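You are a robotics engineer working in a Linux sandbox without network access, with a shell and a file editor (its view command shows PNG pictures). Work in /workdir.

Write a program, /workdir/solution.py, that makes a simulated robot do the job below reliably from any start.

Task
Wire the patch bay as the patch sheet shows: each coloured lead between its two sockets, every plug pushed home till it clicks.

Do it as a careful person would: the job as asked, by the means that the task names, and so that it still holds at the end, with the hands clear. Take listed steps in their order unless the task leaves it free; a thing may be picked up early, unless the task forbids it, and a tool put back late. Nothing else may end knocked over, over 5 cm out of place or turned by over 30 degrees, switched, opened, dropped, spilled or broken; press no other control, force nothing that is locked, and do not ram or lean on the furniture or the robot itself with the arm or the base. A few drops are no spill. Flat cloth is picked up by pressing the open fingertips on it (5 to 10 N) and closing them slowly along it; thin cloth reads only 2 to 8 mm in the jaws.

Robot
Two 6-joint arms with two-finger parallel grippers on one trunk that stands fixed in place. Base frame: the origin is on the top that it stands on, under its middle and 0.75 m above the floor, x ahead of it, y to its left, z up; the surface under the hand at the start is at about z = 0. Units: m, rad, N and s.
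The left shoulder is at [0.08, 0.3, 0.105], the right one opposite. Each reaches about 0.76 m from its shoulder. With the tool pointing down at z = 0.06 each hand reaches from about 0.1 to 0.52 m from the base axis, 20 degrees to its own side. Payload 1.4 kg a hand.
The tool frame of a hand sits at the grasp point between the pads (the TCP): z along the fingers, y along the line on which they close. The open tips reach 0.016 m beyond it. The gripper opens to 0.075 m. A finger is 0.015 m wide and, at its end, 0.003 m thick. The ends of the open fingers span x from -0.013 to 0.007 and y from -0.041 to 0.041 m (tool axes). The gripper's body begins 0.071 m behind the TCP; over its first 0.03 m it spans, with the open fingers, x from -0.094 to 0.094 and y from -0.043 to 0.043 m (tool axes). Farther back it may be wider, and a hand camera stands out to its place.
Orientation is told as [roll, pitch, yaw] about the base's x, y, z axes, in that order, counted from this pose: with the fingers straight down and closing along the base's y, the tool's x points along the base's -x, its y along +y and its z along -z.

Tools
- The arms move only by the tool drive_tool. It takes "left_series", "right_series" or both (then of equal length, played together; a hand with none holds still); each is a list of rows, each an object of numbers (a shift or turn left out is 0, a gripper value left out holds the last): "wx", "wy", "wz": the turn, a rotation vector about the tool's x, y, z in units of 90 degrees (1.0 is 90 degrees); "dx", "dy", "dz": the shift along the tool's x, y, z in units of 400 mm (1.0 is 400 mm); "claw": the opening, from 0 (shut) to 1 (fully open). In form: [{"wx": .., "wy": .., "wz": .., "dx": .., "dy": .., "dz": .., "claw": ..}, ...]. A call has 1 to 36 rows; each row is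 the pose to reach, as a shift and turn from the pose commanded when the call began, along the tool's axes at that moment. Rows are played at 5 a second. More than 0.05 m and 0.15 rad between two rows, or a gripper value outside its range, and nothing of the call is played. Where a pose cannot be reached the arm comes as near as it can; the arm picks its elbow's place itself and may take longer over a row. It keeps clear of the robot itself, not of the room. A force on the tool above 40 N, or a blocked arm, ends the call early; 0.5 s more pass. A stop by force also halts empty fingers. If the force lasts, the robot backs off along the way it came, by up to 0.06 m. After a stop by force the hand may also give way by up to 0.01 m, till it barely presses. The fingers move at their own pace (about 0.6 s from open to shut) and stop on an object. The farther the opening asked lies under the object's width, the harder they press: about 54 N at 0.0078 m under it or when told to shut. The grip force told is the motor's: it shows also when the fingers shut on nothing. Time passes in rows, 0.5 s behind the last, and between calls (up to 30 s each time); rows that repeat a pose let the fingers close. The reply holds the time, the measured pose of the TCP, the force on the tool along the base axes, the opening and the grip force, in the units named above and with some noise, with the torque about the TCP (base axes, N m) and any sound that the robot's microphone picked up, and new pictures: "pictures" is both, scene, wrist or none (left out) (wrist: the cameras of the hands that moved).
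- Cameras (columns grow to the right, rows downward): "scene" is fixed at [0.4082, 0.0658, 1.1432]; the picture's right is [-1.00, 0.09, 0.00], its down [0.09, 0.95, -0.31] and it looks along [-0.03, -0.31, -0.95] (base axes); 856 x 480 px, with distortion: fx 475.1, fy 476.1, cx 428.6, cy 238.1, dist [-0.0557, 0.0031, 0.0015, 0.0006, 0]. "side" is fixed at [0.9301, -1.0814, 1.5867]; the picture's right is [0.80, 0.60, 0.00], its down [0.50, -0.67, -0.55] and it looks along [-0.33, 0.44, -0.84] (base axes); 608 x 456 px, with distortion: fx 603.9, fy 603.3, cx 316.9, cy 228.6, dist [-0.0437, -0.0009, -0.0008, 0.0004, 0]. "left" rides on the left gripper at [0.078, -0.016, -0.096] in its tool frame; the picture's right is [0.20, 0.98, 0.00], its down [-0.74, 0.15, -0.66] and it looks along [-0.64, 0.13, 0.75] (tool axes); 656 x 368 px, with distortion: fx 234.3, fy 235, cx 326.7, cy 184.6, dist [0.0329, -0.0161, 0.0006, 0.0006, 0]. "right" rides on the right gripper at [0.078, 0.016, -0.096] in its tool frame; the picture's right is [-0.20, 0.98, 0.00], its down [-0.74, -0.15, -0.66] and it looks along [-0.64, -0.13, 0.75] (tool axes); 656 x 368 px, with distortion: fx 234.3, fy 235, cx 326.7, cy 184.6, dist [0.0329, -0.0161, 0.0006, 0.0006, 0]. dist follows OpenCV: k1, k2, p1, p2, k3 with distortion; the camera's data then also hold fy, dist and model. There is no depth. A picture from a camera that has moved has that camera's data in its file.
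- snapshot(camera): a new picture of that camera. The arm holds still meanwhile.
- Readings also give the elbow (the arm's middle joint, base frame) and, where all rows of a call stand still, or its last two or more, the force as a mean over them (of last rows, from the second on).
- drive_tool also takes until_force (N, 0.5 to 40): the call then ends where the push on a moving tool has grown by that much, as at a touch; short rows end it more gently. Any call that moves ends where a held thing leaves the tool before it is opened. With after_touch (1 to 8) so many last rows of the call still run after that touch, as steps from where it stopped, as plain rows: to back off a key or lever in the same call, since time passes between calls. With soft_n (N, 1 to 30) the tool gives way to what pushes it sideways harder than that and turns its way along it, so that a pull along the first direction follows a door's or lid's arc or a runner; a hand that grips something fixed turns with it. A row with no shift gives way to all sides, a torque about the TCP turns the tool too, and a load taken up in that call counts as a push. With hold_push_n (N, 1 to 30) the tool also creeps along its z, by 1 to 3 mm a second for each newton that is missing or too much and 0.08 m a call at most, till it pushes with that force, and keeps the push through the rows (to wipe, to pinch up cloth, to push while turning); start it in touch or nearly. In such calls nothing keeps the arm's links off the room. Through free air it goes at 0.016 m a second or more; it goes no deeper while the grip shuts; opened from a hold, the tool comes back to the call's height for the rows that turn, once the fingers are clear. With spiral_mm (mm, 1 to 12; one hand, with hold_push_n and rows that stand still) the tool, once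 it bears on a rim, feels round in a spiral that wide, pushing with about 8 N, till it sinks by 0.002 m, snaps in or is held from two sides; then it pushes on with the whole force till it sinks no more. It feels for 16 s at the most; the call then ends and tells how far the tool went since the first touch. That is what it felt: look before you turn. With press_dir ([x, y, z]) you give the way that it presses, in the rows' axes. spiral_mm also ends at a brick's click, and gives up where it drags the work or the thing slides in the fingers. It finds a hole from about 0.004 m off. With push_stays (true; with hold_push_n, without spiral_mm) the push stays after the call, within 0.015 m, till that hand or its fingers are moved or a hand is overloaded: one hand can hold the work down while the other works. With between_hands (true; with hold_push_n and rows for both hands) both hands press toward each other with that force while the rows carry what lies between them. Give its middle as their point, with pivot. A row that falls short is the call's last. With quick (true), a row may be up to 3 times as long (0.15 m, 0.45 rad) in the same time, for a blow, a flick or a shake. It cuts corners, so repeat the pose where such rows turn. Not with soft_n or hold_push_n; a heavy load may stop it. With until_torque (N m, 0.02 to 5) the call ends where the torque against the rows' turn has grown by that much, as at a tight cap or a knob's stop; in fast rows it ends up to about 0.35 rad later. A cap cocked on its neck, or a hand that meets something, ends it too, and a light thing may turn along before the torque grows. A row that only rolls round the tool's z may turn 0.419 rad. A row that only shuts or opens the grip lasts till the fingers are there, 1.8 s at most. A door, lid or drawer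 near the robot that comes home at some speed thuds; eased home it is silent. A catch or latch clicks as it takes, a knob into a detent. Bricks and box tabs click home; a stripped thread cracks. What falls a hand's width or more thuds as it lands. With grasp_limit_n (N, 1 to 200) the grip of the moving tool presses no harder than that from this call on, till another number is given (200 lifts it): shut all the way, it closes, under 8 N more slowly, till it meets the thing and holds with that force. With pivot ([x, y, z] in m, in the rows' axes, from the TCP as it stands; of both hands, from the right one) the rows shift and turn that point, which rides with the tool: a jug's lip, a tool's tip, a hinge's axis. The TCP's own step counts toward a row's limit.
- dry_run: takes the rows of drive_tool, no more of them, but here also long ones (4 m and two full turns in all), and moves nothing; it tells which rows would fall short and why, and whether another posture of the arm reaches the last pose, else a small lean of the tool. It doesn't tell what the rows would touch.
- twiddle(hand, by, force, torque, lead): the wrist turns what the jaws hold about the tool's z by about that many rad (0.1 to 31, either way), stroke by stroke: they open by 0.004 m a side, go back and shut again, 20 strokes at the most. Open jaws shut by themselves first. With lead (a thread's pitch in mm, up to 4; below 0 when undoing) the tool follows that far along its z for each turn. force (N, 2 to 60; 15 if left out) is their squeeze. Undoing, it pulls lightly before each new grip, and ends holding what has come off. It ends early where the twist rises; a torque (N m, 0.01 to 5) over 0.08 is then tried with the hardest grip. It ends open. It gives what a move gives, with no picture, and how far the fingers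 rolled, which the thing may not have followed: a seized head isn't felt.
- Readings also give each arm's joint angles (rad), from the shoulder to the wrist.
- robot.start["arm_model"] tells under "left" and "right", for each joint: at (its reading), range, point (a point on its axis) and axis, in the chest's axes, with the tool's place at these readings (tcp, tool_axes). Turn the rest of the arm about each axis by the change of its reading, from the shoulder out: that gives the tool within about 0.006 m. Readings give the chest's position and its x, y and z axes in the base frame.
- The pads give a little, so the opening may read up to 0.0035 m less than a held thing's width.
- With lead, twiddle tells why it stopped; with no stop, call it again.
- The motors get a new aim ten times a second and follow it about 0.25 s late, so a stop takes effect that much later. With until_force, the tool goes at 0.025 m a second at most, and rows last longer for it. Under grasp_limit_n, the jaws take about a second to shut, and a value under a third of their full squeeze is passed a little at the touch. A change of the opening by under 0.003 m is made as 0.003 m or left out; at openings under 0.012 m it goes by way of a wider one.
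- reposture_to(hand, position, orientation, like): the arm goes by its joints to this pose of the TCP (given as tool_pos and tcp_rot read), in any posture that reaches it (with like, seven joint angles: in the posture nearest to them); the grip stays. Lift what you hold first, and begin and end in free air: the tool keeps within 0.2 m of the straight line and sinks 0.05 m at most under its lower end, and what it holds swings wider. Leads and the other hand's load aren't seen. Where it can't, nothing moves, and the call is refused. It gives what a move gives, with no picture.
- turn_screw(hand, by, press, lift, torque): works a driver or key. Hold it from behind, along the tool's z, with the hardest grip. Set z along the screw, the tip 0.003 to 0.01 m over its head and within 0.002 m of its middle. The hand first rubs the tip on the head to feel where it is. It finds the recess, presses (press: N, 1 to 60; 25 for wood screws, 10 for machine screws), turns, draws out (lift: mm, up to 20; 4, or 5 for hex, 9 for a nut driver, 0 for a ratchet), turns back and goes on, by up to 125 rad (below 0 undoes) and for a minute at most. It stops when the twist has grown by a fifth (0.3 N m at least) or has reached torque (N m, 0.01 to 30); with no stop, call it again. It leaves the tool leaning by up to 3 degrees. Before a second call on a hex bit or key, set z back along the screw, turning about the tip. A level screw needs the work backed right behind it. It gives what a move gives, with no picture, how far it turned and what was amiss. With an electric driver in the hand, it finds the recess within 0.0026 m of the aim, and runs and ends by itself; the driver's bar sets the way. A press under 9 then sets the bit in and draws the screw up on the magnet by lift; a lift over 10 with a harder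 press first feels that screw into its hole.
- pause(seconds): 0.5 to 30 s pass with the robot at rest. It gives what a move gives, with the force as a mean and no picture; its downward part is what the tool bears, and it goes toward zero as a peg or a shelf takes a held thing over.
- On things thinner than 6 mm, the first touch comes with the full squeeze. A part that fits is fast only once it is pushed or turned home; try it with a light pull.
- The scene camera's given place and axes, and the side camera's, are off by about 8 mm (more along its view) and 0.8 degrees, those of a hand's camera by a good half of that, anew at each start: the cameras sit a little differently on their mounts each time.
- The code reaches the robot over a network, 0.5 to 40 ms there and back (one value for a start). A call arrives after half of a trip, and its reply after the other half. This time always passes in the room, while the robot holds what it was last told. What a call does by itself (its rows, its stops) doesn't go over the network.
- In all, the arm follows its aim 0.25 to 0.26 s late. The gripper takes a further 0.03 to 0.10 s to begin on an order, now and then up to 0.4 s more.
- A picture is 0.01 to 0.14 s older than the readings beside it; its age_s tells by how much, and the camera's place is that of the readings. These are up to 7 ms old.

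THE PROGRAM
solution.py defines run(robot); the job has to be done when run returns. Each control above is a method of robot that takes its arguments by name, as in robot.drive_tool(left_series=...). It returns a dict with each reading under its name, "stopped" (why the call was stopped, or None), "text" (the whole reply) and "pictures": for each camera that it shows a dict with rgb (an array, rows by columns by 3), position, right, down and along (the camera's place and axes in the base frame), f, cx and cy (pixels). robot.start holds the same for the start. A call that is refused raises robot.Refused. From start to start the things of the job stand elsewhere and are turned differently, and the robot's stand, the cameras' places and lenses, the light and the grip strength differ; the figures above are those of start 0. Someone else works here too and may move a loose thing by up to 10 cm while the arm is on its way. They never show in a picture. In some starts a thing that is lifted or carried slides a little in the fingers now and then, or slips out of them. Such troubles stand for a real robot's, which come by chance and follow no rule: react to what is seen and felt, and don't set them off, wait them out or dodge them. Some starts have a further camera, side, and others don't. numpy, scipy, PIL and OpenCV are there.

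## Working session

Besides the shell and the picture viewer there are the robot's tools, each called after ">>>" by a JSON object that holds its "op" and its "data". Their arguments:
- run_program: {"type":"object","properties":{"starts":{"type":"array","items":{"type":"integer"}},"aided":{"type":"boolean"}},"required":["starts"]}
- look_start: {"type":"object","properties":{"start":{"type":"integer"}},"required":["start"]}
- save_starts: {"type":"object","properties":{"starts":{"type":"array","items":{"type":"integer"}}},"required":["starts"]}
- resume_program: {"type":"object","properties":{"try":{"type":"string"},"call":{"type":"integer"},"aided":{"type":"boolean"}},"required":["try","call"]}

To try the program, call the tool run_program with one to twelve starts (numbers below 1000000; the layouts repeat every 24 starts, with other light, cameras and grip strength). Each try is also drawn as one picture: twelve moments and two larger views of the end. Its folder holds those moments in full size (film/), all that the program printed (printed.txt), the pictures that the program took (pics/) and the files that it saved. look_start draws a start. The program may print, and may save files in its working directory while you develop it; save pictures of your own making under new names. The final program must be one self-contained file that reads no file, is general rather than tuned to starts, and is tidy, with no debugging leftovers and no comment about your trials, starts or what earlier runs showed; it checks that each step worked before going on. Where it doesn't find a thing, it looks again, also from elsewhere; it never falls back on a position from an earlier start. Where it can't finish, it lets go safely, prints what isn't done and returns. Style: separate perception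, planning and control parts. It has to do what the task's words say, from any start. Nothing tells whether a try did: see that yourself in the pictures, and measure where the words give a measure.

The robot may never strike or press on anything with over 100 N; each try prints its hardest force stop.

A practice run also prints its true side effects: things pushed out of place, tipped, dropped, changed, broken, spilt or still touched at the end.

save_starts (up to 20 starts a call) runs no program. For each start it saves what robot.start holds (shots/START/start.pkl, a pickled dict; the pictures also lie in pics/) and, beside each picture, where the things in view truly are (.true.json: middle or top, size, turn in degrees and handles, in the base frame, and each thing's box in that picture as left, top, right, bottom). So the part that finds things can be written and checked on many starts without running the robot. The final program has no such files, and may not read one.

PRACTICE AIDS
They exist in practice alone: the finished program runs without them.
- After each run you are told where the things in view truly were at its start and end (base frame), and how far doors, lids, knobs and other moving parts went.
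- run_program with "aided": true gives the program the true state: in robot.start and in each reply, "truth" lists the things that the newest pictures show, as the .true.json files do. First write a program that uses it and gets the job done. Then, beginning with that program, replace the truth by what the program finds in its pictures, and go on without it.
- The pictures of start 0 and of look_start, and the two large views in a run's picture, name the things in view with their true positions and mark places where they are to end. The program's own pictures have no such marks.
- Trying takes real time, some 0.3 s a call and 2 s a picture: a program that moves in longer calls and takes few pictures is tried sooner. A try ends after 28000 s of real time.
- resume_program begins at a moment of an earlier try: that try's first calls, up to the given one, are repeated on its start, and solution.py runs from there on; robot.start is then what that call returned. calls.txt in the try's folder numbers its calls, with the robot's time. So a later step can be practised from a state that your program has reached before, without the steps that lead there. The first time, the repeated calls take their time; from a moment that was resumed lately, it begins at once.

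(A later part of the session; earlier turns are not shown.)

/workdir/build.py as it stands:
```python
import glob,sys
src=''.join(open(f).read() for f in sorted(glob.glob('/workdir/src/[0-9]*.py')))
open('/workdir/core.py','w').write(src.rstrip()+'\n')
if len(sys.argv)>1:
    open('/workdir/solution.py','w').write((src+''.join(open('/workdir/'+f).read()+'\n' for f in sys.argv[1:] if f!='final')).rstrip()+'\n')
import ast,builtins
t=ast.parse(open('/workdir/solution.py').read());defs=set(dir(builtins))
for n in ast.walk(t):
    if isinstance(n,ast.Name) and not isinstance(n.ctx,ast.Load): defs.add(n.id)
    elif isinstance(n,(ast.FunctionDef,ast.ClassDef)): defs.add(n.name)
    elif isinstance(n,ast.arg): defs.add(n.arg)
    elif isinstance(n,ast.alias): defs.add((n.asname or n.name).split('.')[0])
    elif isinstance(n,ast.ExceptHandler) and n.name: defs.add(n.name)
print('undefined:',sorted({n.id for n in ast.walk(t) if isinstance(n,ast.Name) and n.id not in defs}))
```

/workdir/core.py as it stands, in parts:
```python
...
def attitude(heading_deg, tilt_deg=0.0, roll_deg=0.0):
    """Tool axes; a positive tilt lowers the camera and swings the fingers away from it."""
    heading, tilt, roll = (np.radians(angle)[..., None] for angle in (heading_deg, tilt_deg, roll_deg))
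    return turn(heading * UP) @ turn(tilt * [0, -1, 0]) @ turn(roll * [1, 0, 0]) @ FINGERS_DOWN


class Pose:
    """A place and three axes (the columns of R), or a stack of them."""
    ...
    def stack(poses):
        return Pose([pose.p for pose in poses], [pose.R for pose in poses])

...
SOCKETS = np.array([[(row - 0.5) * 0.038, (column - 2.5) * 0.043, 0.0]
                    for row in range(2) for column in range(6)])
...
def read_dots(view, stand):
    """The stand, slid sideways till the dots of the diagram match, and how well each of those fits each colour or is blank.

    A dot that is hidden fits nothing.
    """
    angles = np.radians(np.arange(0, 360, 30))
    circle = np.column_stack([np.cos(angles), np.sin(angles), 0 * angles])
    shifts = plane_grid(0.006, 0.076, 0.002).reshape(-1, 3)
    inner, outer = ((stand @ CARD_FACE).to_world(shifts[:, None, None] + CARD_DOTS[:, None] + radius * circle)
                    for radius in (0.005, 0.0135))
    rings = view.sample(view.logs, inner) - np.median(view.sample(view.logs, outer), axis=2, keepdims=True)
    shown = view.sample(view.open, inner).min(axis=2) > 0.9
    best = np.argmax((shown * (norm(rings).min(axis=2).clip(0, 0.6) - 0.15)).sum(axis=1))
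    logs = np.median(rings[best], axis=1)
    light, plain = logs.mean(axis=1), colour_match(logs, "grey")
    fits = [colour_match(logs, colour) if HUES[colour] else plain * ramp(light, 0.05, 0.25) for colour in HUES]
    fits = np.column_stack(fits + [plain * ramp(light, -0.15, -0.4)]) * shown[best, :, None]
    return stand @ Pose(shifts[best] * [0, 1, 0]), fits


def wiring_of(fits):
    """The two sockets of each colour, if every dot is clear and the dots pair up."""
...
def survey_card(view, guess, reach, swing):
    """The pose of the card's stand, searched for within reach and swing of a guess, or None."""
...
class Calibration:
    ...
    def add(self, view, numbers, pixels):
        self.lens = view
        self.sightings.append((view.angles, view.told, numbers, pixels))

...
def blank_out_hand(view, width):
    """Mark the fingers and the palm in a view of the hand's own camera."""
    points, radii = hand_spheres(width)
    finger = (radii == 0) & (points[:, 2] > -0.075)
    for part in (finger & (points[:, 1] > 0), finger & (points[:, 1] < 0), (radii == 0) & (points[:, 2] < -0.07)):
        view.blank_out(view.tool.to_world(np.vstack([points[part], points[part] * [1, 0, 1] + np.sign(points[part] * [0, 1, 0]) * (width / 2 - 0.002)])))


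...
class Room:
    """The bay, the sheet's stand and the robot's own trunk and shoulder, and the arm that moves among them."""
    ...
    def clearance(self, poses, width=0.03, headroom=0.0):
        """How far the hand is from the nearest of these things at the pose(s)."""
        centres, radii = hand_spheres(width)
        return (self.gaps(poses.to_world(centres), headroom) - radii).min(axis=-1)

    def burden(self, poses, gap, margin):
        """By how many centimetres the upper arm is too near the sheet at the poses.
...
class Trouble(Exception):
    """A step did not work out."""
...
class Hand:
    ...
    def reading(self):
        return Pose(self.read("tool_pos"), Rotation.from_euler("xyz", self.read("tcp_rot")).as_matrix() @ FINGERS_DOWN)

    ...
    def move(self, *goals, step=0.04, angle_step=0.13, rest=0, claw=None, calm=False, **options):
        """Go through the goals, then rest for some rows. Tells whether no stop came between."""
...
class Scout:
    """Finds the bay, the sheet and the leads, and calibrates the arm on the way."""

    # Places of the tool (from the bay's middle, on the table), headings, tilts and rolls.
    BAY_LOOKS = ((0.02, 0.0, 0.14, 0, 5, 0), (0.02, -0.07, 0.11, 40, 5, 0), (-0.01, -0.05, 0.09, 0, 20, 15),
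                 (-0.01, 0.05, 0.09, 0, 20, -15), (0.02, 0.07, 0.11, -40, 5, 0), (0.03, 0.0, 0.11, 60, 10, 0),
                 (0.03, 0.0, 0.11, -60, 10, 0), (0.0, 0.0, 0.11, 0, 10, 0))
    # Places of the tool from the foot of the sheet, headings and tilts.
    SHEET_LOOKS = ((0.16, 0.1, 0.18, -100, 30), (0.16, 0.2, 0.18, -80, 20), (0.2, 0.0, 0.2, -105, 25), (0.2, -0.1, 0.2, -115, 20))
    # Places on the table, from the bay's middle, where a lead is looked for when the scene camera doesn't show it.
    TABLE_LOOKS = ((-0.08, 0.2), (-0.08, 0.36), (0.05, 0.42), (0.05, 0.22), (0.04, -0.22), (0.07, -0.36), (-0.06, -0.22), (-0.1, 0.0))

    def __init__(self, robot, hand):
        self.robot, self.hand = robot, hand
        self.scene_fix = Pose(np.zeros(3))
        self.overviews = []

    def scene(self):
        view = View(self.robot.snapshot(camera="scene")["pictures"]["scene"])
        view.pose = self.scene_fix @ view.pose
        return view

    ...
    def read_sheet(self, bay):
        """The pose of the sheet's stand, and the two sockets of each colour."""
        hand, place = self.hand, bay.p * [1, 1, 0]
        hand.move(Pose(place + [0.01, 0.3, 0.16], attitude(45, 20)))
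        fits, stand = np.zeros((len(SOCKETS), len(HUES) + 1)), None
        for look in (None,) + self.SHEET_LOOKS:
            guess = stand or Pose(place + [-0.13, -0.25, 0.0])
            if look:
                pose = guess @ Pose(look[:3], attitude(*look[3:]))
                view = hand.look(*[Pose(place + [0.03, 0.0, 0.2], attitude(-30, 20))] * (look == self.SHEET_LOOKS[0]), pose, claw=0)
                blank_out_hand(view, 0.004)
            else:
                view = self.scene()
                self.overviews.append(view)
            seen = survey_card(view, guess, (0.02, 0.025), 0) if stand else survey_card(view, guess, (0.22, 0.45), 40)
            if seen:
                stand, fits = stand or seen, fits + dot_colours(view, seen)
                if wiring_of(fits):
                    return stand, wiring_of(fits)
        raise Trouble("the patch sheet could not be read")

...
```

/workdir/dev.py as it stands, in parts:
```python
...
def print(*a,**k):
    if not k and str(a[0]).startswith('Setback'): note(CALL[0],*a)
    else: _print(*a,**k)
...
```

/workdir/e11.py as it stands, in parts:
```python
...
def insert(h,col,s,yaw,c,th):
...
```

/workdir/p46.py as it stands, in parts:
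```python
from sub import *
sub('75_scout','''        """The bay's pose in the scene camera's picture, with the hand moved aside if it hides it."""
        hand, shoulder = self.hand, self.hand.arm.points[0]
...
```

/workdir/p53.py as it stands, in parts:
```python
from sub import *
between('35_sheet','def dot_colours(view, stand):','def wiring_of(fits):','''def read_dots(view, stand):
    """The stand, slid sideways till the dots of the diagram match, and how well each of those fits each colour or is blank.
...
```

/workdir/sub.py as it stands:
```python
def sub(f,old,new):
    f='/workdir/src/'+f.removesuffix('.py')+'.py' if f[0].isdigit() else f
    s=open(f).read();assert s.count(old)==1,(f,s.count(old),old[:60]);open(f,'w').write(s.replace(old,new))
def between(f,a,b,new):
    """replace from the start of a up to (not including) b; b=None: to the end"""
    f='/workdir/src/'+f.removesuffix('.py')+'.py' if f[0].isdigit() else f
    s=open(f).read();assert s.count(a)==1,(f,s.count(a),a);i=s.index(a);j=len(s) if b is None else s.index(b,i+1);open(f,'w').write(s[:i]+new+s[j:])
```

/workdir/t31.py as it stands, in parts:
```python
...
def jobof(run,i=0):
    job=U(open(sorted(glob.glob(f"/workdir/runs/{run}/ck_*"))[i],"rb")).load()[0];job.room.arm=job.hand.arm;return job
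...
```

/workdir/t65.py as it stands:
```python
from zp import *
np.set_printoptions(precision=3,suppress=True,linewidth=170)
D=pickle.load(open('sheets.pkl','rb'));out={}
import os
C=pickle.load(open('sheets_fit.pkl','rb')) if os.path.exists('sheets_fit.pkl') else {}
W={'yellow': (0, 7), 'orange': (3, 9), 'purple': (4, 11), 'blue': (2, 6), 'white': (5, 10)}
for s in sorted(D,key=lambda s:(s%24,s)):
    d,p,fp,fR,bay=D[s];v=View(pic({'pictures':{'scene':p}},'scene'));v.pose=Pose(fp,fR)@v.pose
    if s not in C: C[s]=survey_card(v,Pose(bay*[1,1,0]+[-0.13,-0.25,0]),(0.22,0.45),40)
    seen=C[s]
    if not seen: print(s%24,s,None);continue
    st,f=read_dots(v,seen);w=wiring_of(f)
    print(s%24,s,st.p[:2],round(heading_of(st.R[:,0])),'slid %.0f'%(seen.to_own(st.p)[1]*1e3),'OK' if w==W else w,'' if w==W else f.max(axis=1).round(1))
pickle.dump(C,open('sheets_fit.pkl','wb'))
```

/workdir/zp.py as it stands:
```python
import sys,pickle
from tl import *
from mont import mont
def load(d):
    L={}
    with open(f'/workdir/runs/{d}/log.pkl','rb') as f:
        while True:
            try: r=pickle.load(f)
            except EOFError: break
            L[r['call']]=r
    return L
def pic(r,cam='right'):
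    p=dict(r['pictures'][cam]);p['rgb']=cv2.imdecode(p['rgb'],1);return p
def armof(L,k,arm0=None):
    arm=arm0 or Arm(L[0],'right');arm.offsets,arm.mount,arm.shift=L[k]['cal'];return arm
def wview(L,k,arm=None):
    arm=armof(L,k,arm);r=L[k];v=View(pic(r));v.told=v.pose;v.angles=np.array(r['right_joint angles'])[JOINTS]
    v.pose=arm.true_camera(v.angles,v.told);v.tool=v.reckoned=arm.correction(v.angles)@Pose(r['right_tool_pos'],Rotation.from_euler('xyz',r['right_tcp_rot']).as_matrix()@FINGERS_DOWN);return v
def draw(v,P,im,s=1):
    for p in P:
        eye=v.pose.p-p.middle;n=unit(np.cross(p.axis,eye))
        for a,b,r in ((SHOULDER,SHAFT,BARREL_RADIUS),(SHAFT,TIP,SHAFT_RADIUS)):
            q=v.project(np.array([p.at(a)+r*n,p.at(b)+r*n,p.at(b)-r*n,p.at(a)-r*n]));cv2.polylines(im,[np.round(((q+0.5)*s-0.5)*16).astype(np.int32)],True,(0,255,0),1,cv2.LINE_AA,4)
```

View /workdir/v/a.png

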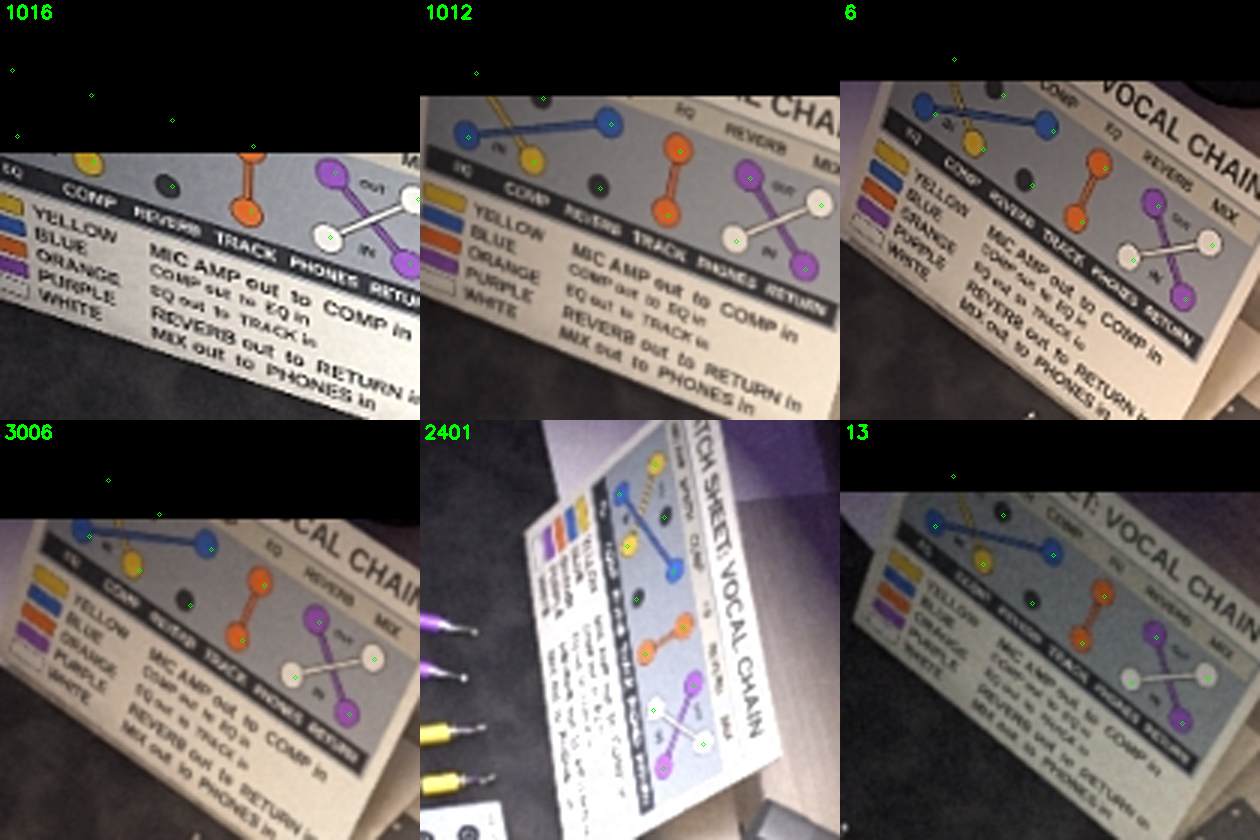

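```bash
cd /workdir && cat > p54.py <<'E'
from sub import *
sub('35_sheet',"clip(0, 0.6) - 0.15)).sum(axis=1))","clip(0, 0.6) - 0.15)).sum(axis=1) - 6 * abs(shifts[:, 1]))")
between('75_scout','        fits, stand = np.zeros((len(SOCKETS)','        raise Trouble("the patch sheet could not be read")','''        readings, stand = [], None
        for look in (None,) + self.SHEET_LOOKS:
            guess = stand or Pose(place + [-0.13, -0.25, 0.0])
            if look:
                pose = guess @ Pose(look[:3], attitude(*look[3:]))
                view = hand.look(*[Pose(place + [0.03, 0.0, 0.2], attitude(-30, 20))] * (look == self.SHEET_LOOKS[0]), pose, claw=0)
                blank_out_hand(view, 0.004)
            else:
                view = self.scene()
                self.overviews.append(view)
            if seen := survey_card(view, guess, (0.02, 0.06), 0) if stand else survey_card(view, guess, (0.22, 0.45), 40):
                readings.insert(0, read_dots(view, seen))
                stand, _ = max(readings, key=lambda reading: reading[1].max(axis=1).sum())
                for fits in np.cumsum([fits for _, fits in readings], axis=0):
                    if wiring := wiring_of(fits):
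                        return stand, wiring
        hand.move(Pose(place + [0.03, 0.1, 0.2], attitude(-30, 20)))
''')
sub('75_scout',"(0.2, 0.0, 0.2, -105, 25), (0.2, -0.1, 0.2, -115, 20))","(0.18, 0.15, 0.2, -100, 20), (0.2, 0.05, 0.2, -105, 25))")
E
python3 p54.py; python3 build.py; python3 t65.py | grep -v "slid -\?[0-6] OK"; cat > t67.py <<'E'
from t31 import *
D=pickle.load(open('sheets.pkl','rb'));C=pickle.load(open('sheets_fit.pkl','rb'))
job=jobof('052_start3001');arm=job.hand.arm;done=set()
for s in sorted(D,key=lambda s:(s%24,s)):
    if s%24 in done or s==3010: continue
    done.add(s%24);room=Room(job.room.bay,C[s],arm);o=[]
    for look in Scout.SHEET_LOOKS+((0.2,-0.1,0.2,-115,20),):
        p=Pose.stack([C[s]@Pose(look[:3],attitude(*look[3:]))]);o.append('%.0f/%.1f'%(room.clearance(p)[0]*1e3,room.burden(p,0,0.02)[0]))
    print(s%24,*o)
E
python3 t67.py
```

```text
undefined: []
1 2401 [ 0.174 -0.537] -4 slid 0 None [1.  1.  1.  0.5 1.  0.1 1.  1.  1.  0.3 0.4 1. ]
4 1012 [ 0.17  -0.588] 4 slid -2 None [0. 0. 1. 1. 1. 1. 1. 1. 1. 1. 1. 1.]
6 6 [ 0.114 -0.577] -1 slid -6 None [0. 1. 1. 1. 1. 1. 1. 1. 1. 1. 1. 1.]
6 3006 [ 0.113 -0.572] -1 slid -4 None [0.  0.  1.  1.  1.  1.  1.  1.  1.  0.9 1.  1. ]
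8 1016 [ 0.175 -0.551] -1 slid -2 None [0. 0. 0. 0. 1. 1. 0. 1. 1. 1. 1. 1.]
9 1017 [ 0.148 -0.61 ] -15 slid 0 None [0. 1. 1. 1. 1. 1. 1. 1. 1. 1. 1. 1.]
10 3010 [ 0.125 -0.565] -12 slid -42 OK 
13 13 [ 0.155 -0.56 ] 9 slid -2 None [0.  1.  1.  1.  1.  1.  1.  1.  1.  0.9 1.  1. ]
0 132/0.0 118/0.0 138/inf 177/inf 247/inf
1 119/0.0 118/0.0 138/inf 155/inf 247/inf
2 125/0.0 118/0.0 138/inf 167/inf 247/inf
3 160/0.0 118/0.0 150/inf 213/inf 247/inf
4 127/0.0 118/0.0 138/0.0 165/0.0 247/inf
5 121/0.0 118/0.0 138/inf 160/inf 245/inf
6 126/0.0 118/0.0 138/0.0 167/0.0 246/inf
7 130/0.0 118/0.0 138/inf 174/0.0 247/inf
8 120/0.0 118/0.0 138/inf 155/inf 247/inf
9 166/0.0 122/0.0 160/inf 223/inf 247/inf
10 139/0.0 118/0.0 140/inf 189/inf 247/inf
11 118/0.0 94/0.0 129/inf 145/0.0 218/inf
12 127/0.0 118/0.0 138/inf 167/0.0 247/inf
13 118/0.0 115/0.0 138/inf 147/0.0 227/inf
14 58/0.0 28/inf 48/inf 96/0.0 164/0.0
15 138/0.0 118/0.0 139/inf 185/inf 247/inf
16 125/0.0 118/0.0 138/inf 166/inf 247/inf
17 128/0.0 118/0.0 138/inf 171/inf 247/inf
18 132/0.0 118/0.0 138/inf 178/inf 247/inf
19 128/0.0 118/0.0 138/inf 171/inf 247/inf
20 132/0.0 118/0.0 138/inf 178/inf 247/inf
21 119/0.0 118/0.0 138/inf 153/0.0 235/inf
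22 128/0.0 118/0.0 138/inf 171/inf 247/inf
23 119/0.0 118/0.0 138/inf 152/0.0 240/inf
```

```bash
cd /workdir && sed -i 's/for look in Scout.SHEET_LOOKS+((0.2,-0.1,0.2,-115,20),):/for look in ((0.17,0.15,0.17,-90,30),(0.18,0.07,0.17,-100,35),(0.2,0.12,0.16,-105,35),(0.18,0.15,0.16,-95,25),(0.16,0.05,0.17,-95,35)):/' t67.py && python3 t67.py | tr '\n' '|'
```

```text
0 108/0.0 142/0.0 110/0.0 99/0.0 138/0.0|1 108/0.0 120/0.0 100/0.0 98/0.0 130/0.0|2 108/0.0 133/0.0 102/0.0 98/0.0 134/0.0|3 125/0.0 152/0.0 139/0.0 116/0.0 144/0.0|4 108/0.0 132/0.0 101/0.0 98/0.0 134/0.0|5 108/0.0 125/0.0 99/0.0 98/0.0 134/0.0|6 108/0.0 133/0.0 102/0.0 98/0.0 134/0.0|7 108/0.0 135/0.0 106/0.0 98/0.0 134/0.0|8 108/0.0 120/0.0 100/0.0 98/0.0 131/0.0|9 137/0.0 157/0.0 154/0.0 129/0.0 150/0.0|10 112/0.0 138/0.0 117/0.0 102/0.0 135/0.0|11 108/0.0 113/0.0 98/0.0 98/0.0 121/0.0|12 108/0.0 134/0.0 102/0.0 98/0.0 134/0.0|13 108/0.0 115/0.0 98/0.0 98/0.0 124/0.0|14 33/inf 53/0.0 55/inf 37/inf 44/0.0|15 111/0.0 146/0.0 114/0.0 100/0.0 137/0.0|16 108/0.0 132/0.0 103/0.0 98/0.0 137/0.0|17 108/0.0 136/0.0 105/0.0 98/0.0 137/0.0|18 109/0.0 143/0.0 109/0.0 99/0.0 136/0.0|19 108/0.0 137/0.0 104/0.0 98/0.0 134/0.0|20 109/0.0 140/0.0 108/0.0 99/0.0 135/0.0|21 108/0.0 119/0.0 98/0.0 98/0.0 129/0.0|22 108/0.0 136/0.0 106/0.0 98/0.0 138/0.0|23 108/0.0 119/0.0 98/0.0 98/0.0 130/0.0|
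```

```bash
cd /workdir && grep -n "CHECKPOINT\|##" runs/052_start3005/trace.txt | cut -c1-150; cat tt.sh; cat src/80_picker.py
```

```text
16:CHECKPOINT 0 call 11
128:## bbl 126
130:CHECKPOINT 1 call 70
230:## bye 211
232:CHECKPOINT 2 call 123
379:## 183 Setback: the orange lead would not stand on the bay
382:## bor 404
384:CHECKPOINT 3 call 186
558:## 249 Setback: the orange lead would not stand on the bay
561:## bor 618
563:CHECKPOINT 4 call 252
696:## 303 Setback: the orange lead would not stand on the bay
699:## bor 816
701:CHECKPOINT 5 call 306
861:## 381 set_in row 8 (row 8: the arm would meet the robot's body; short by 0.01 m and
914:## 400 set_in row 7 (row 7: the arm would meet the robot's body; short by 0.007 m an
920:## 404 Setback: the orange lead would not stand on the bay
923:## bor 1049
925:CHECKPOINT 6 call 407
934:## 411 find_lead row 5 (row 5: the arm can't take that pose from this posture; short by
964:## 430 Setback: the orange lead was not found on the table
968:## bor 1088
970:CHECKPOINT 7 call 434
1079:## bwh 1205
1081:CHECKPOINT 8 call 491
1099:## pwh 1226
1101:CHECKPOINT 9 call 505
1305:## 577 Setback: the purple plug could not be taken out of its socket
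1309:## 580 leave heard: pop | stopped in row 6 : the force on the tool passed its limit
1310:## bpu 1492
1312:CHECKPOINT 10 call 581
1330:## 592 Setback: the purple plug could not be taken out of its socket
1333:## rpu 1518
1335:CHECKPOINT 11 call 595
1353:## 606 Setback: the purple plug could not be taken out of its socket
1356:## rpu 1545
1358:CHECKPOINT 12 call 609
1376:## 620 Setback: the purple plug could not be taken out of its socket
1379:## rpu 1573
1381:CHECKPOINT 13 call 623
1399:## 634 Setback: the purple plug could not be taken out of its socket
1402:## rpu 1600
1431:CHECKPOINT 14 call 643
1449:## 654 Setback: the purple plug could not be taken out of its socket
1452:## rpu 1638
1481:## left ['yellow', 'orange', 'purple', 'blue', 'white']
python3 tr.py $1 $2 $3 "${4:-.}" | sed 's/err \[[^]]*\] tip \[[^]]*\] [0-9]*deg;*//g; s/standing_plugs/sp/; s/lying_plugs/lp/; s/  */ /g' | cut -c1-${5:-150}
# =============================================================================
# Control: taking a lead off the table
# =============================================================================

SLACK, NARROW, AJAR, WIDE = 0.24, 0.33, 0.38, 0.42
CARRY_HEIGHT = 0.335


def holds_barrel(hand):
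    return 0.011 < hand.width < 0.0148


def hoisting(hand, room, held):
    """Poses that lift the held plug till its partner hangs clear above the other leads."""
    poses = [hand.aim]
    for height in (0.14, 0.24, CARRY_HEIGHT):
        place = poses[-1].to_world(held.tip) * [1, 1, 0] + height * UP
        poses.append(carry_pose(room, held.tip, place, stance_of(poses[-1])[0], upright_tilt(held)))
    return poses[1:]


class Picker:
    """Takes one plug of a lead and lifts it upright, with the other one hanging beside it."""

    def __init__(self, hand, room, scout):
        self.hand, self.room, self.scout = hand, room, scout
        self.planner = TablePlanner(room)
        self.clutter = None
        self.tried, self.last_seen = Counter(), {}

    def take(self, colour):
        """Lift a lead by a plug. Gives that plug in the tool's frame, and the side on which its partner hangs.

        Holds that have been tried on this lead before are the less likely to be chosen again.
        """
        hand, tried = self.hand, self.tried
        for _ in range(7):
            plugs, self.clutter = self.scout.find_lead(self.room, self.planner, colour, self.last_seen.get(colour, []))
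            sides = sides_of(plugs)
            holds = [(plug, place, 30 * (side < 0) + 120 * (place != GRIP_PLACE) - 100 * place + 100 * tried[colour, side, place])
                     for plug, side in zip(plugs, sides) for place in (GRIP_PLACE,) + CABLE_PLACES]
            grasp = self.planner.grasp(holds, plugs, self.clutter)
            if grasp is None:
                raise Trouble(f"the {colour} lead lies out of reach")
            side = sides[plugs.index(grasp.plug)]
            tried[colour, side, grasp.place] += 1
            held = self.pinch(colour, grasp)
            if held is not None and (grasp.place != GRIP_PLACE or held.axis[0] < 0):
                self.drag(held, side, 0.08)
            elif held is not None and (held := self.stand_up(colour, held, side)):
                side = self.hoist(colour, held, side, [hand.seen])
                if holds_barrel(hand):
                    return held, side
            self.leave(colour)
        raise Trouble(f"the {colour} lead could not be picked up")

    def hoist(self, colour, held, side, views):
        """Lift the lead clear. Tells on which side the free plug hangs, from a new view, the given ones and the expected side."""
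        view = self.hand.look(*hoisting(self.hand, self.room, held), step=0.035, calm=True)
        return hanging_side([*views, view], colour, held, side)

    def pinch(self, colour, grasp):
        """Close the fingers on a lying lead, after a close look. Gives its plug in the tool's frame, or None."""
        hand, planner = self.hand, self.planner
        for _ in range(3):
            before = grasp
            if norm(hand.aim.to_world(PAD) - grasp.spot) > 0.05:
                travel(hand, self.room, planner.steepest(grasp.spot + 0.06 * UP, grasp.heading, grasp.tilt), claw=AJAR)
            view = hand.look(planner.steepest(grasp.spot + 0.022 * UP, grasp.heading, grasp.tilt), step=0.02, claw=AJAR)
            plugs = self.close_look(view, colour, grasp.plug)
            grasp = plugs and planner.grasp([(plugs[0], grasp.place, 0)], plugs, self.clutter, grasp.heading)
            if not grasp:
                return None
            if norm(grasp.spot - before.spot) < 0.015 and abs(wrapped(grasp.heading - before.heading)) < 15:
                break
        self.settle(on_table(grasp.spot, grasp.heading, grasp.tilt), 0.012)
        hand.move(claw=0, rest=2)
        caught = holds_barrel(hand) if grasp.place == GRIP_PLACE else 0.002 < hand.width < 0.0075
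        return self.in_jaws(grasp.plug) if caught else None

    def settle(self, goal, height):
        """Bring the fingertips down on the table at the goal, from that height."""
        hand = self.hand
        aim = goal.shifted(np.clip(hand.aim.p - hand.pose.p, -0.003, 0.003) * [1, 1, 0])
        hand.move(aim.shifted(height * UP), aim.shifted(-0.002 * UP), step=0.008, rest=1)
        error = np.clip(goal.to_world(PAD) - hand.pose.to_world(PAD), -0.012, 0.012) * [1, 1, 0]
        if norm(error) > 0.005:
            hand.move(hand.aim.shifted(error + 0.006 * UP), hand.aim.shifted(error), rest=1)

    def in_jaws(self, plug):
        """A lying plug in the tool's frame, as it sits once the jaws have shut on it."""
        held = plug.moved(on_table(self.hand.pose.to_world(PAD), *stance_of(self.hand.pose)).inverse())
        return Plug(held.middle * [1, 0, 1], held.axis * [1, 0, 1])

    def close_look(self, view, colour, expected):
        """The plug that lies about as expected, then its partner if that shows close by."""
        place = expected.at(GRIP_PLACE)
        plugs = [plug for plug in lying_plugs(view, colour, place[:2], (0.03, 0.03), 0.0) if plug.score > 0.6]
        plugs.sort(key=lambda plug: 25 * norm(plug.at(GRIP_PLACE) - place) + norm(plug.axis - expected.axis) - plug.score)
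        if not plugs or norm(plugs[0].at(GRIP_PLACE) - place) > 0.035 or plugs[0].axis @ expected.axis < 0.6:
            return []
        plugs = plugs[:1] + [plug for plug in plugs[1:2] if plug.score > 0.7]
        self.room.blank_out(view)
        blank_out_hand(view, self.hand.width)
        self.clutter.update(view, plugs, 0.25)
        return plugs

    def stand_up(self, colour, held, side):
        """Drag the plug in the jaws to where it is clear and can be held steeply, and stand it up. Gives it as it sits, or None."""
        hand = self.hand
        for attempt in range(4):
            plug = held.moved(hand.pose)
            crossed = attempt < 2 and self.clutter.gaps(lead_marks(plug.at(GRIP_PLACE), -plug.axis, side))[6:].min() < 0.002
            raising = 48 < upright_tilt(held) < 60.5 and not crossed and self.planner.raising(hand.pose, held, side)
            if raising:
                way = [hand.pose.shifted(0.002 * UP), hand.pose.shifted(0.008 * UP), *raising]
                view = hand.look(*way[1:], step=0.02, angle_step=0.1)
                if not holds_barrel(hand):
                    return None
                held = held_plug([view], colour, held, 0.004)
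                if abs((PAD - held.middle) @ held.axis - GRIP_PLACE) < 0.012 and 42 < upright_tilt(held) < 62:
                    return held
                hand.move(*way[::-1], step=0.02, angle_step=0.1)
            elif not self.drag(held, side, 0.08 if crossed else 0.02):
                return None
            if not (held := self.swivel(colour, held)):
                return None
        return None

    def drag(self, held, side, least):
        """Drag the held lead toward a stage. Tells whether it came along."""
        hand = self.hand
        path = self.planner.drag(hand.pose, held.moved(hand.pose), side, self.clutter, least)
        if path:
            hand.move(*(pose.shifted(0.009 * UP) for pose in [hand.pose] + path), path[-1].shifted(0.002 * UP),
                      step=0.015, angle_step=0.08)
        return bool(path) and hand.width > 0.002

    def swivel(self, colour, held):
        """Slacken the grip on the lying plug, tilt the hand back round it, and grip again. Gives the plug as it sits, or None."""
        hand, (heading, _) = self.hand, stance_of(self.hand.pose)
        plug = held.moved(hand.pose)
        plug = Plug.through(plug.at(GRIP_PLACE) * [1, 1, 0] + BARREL_RADIUS * UP, GRIP_PLACE, plug.axis * [1, 1, 0])
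        _, tilt = stance_of(self.planner.steepest(plug.at(GRIP_PLACE), heading, STEEP))
        hand.move(claw=SLACK, rest=1)
        view = hand.look(on_table(plug.at(GRIP_PLACE), heading, tilt).shifted(0.003 * UP), step=0.015, angle_step=0.12)
        for seen in self.close_look(view, colour, plug):
            if abs(view.tool.to_own(seen.at(GRIP_PLACE))[1]) < 0.006:
                plug = seen
        self.settle(on_table(plug.at(GRIP_PLACE), heading, tilt), 0.002)
        hand.move(claw=0, rest=2)
        return self.in_jaws(plug) if holds_barrel(hand) else None

    def let_go(self):
        """Open the fingers, and rise from the table."""
        hand = self.hand
        hand.move(claw=AJAR, rest=1)
        heading, tilt = stance_of(hand.aim)
        place = hand.aim.to_world(PAD)
        if place[2] < 0.05:
            hand.move(*(self.planner.steepest(place * [1, 1, 0] + height * UP, heading, tilt) for height in (0.03, 0.07)), step=0.025)

    def leave(self, colour):
        """Let go of a lead on the table, and note where."""
        self.last_seen[colour] = [self.hand.pose.to_world(PAD) * [1, 1, 0]]
        self.let_go()

    def lay_down(self, colour, held, side):
        """Put the hanging lead back on the table."""
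        hand, way = self.hand, self.planner.laying(held, side, self.clutter)
        if way is None:
            raise Trouble("there is no room on the table to lay a lead down")
        place = way[0].to_world(held.tip) * [1, 1, 0]
        hand.move(*(carry_pose(self.room, held.tip, place + height * UP, *stance_of(way[0])) for height in (CARRY_HEIGHT, 0.24, 0.17)),
                  step=0.03, calm=True)
        hand.move(*way, step=0.02, angle_step=0.1)
        self.leave(colour)
```

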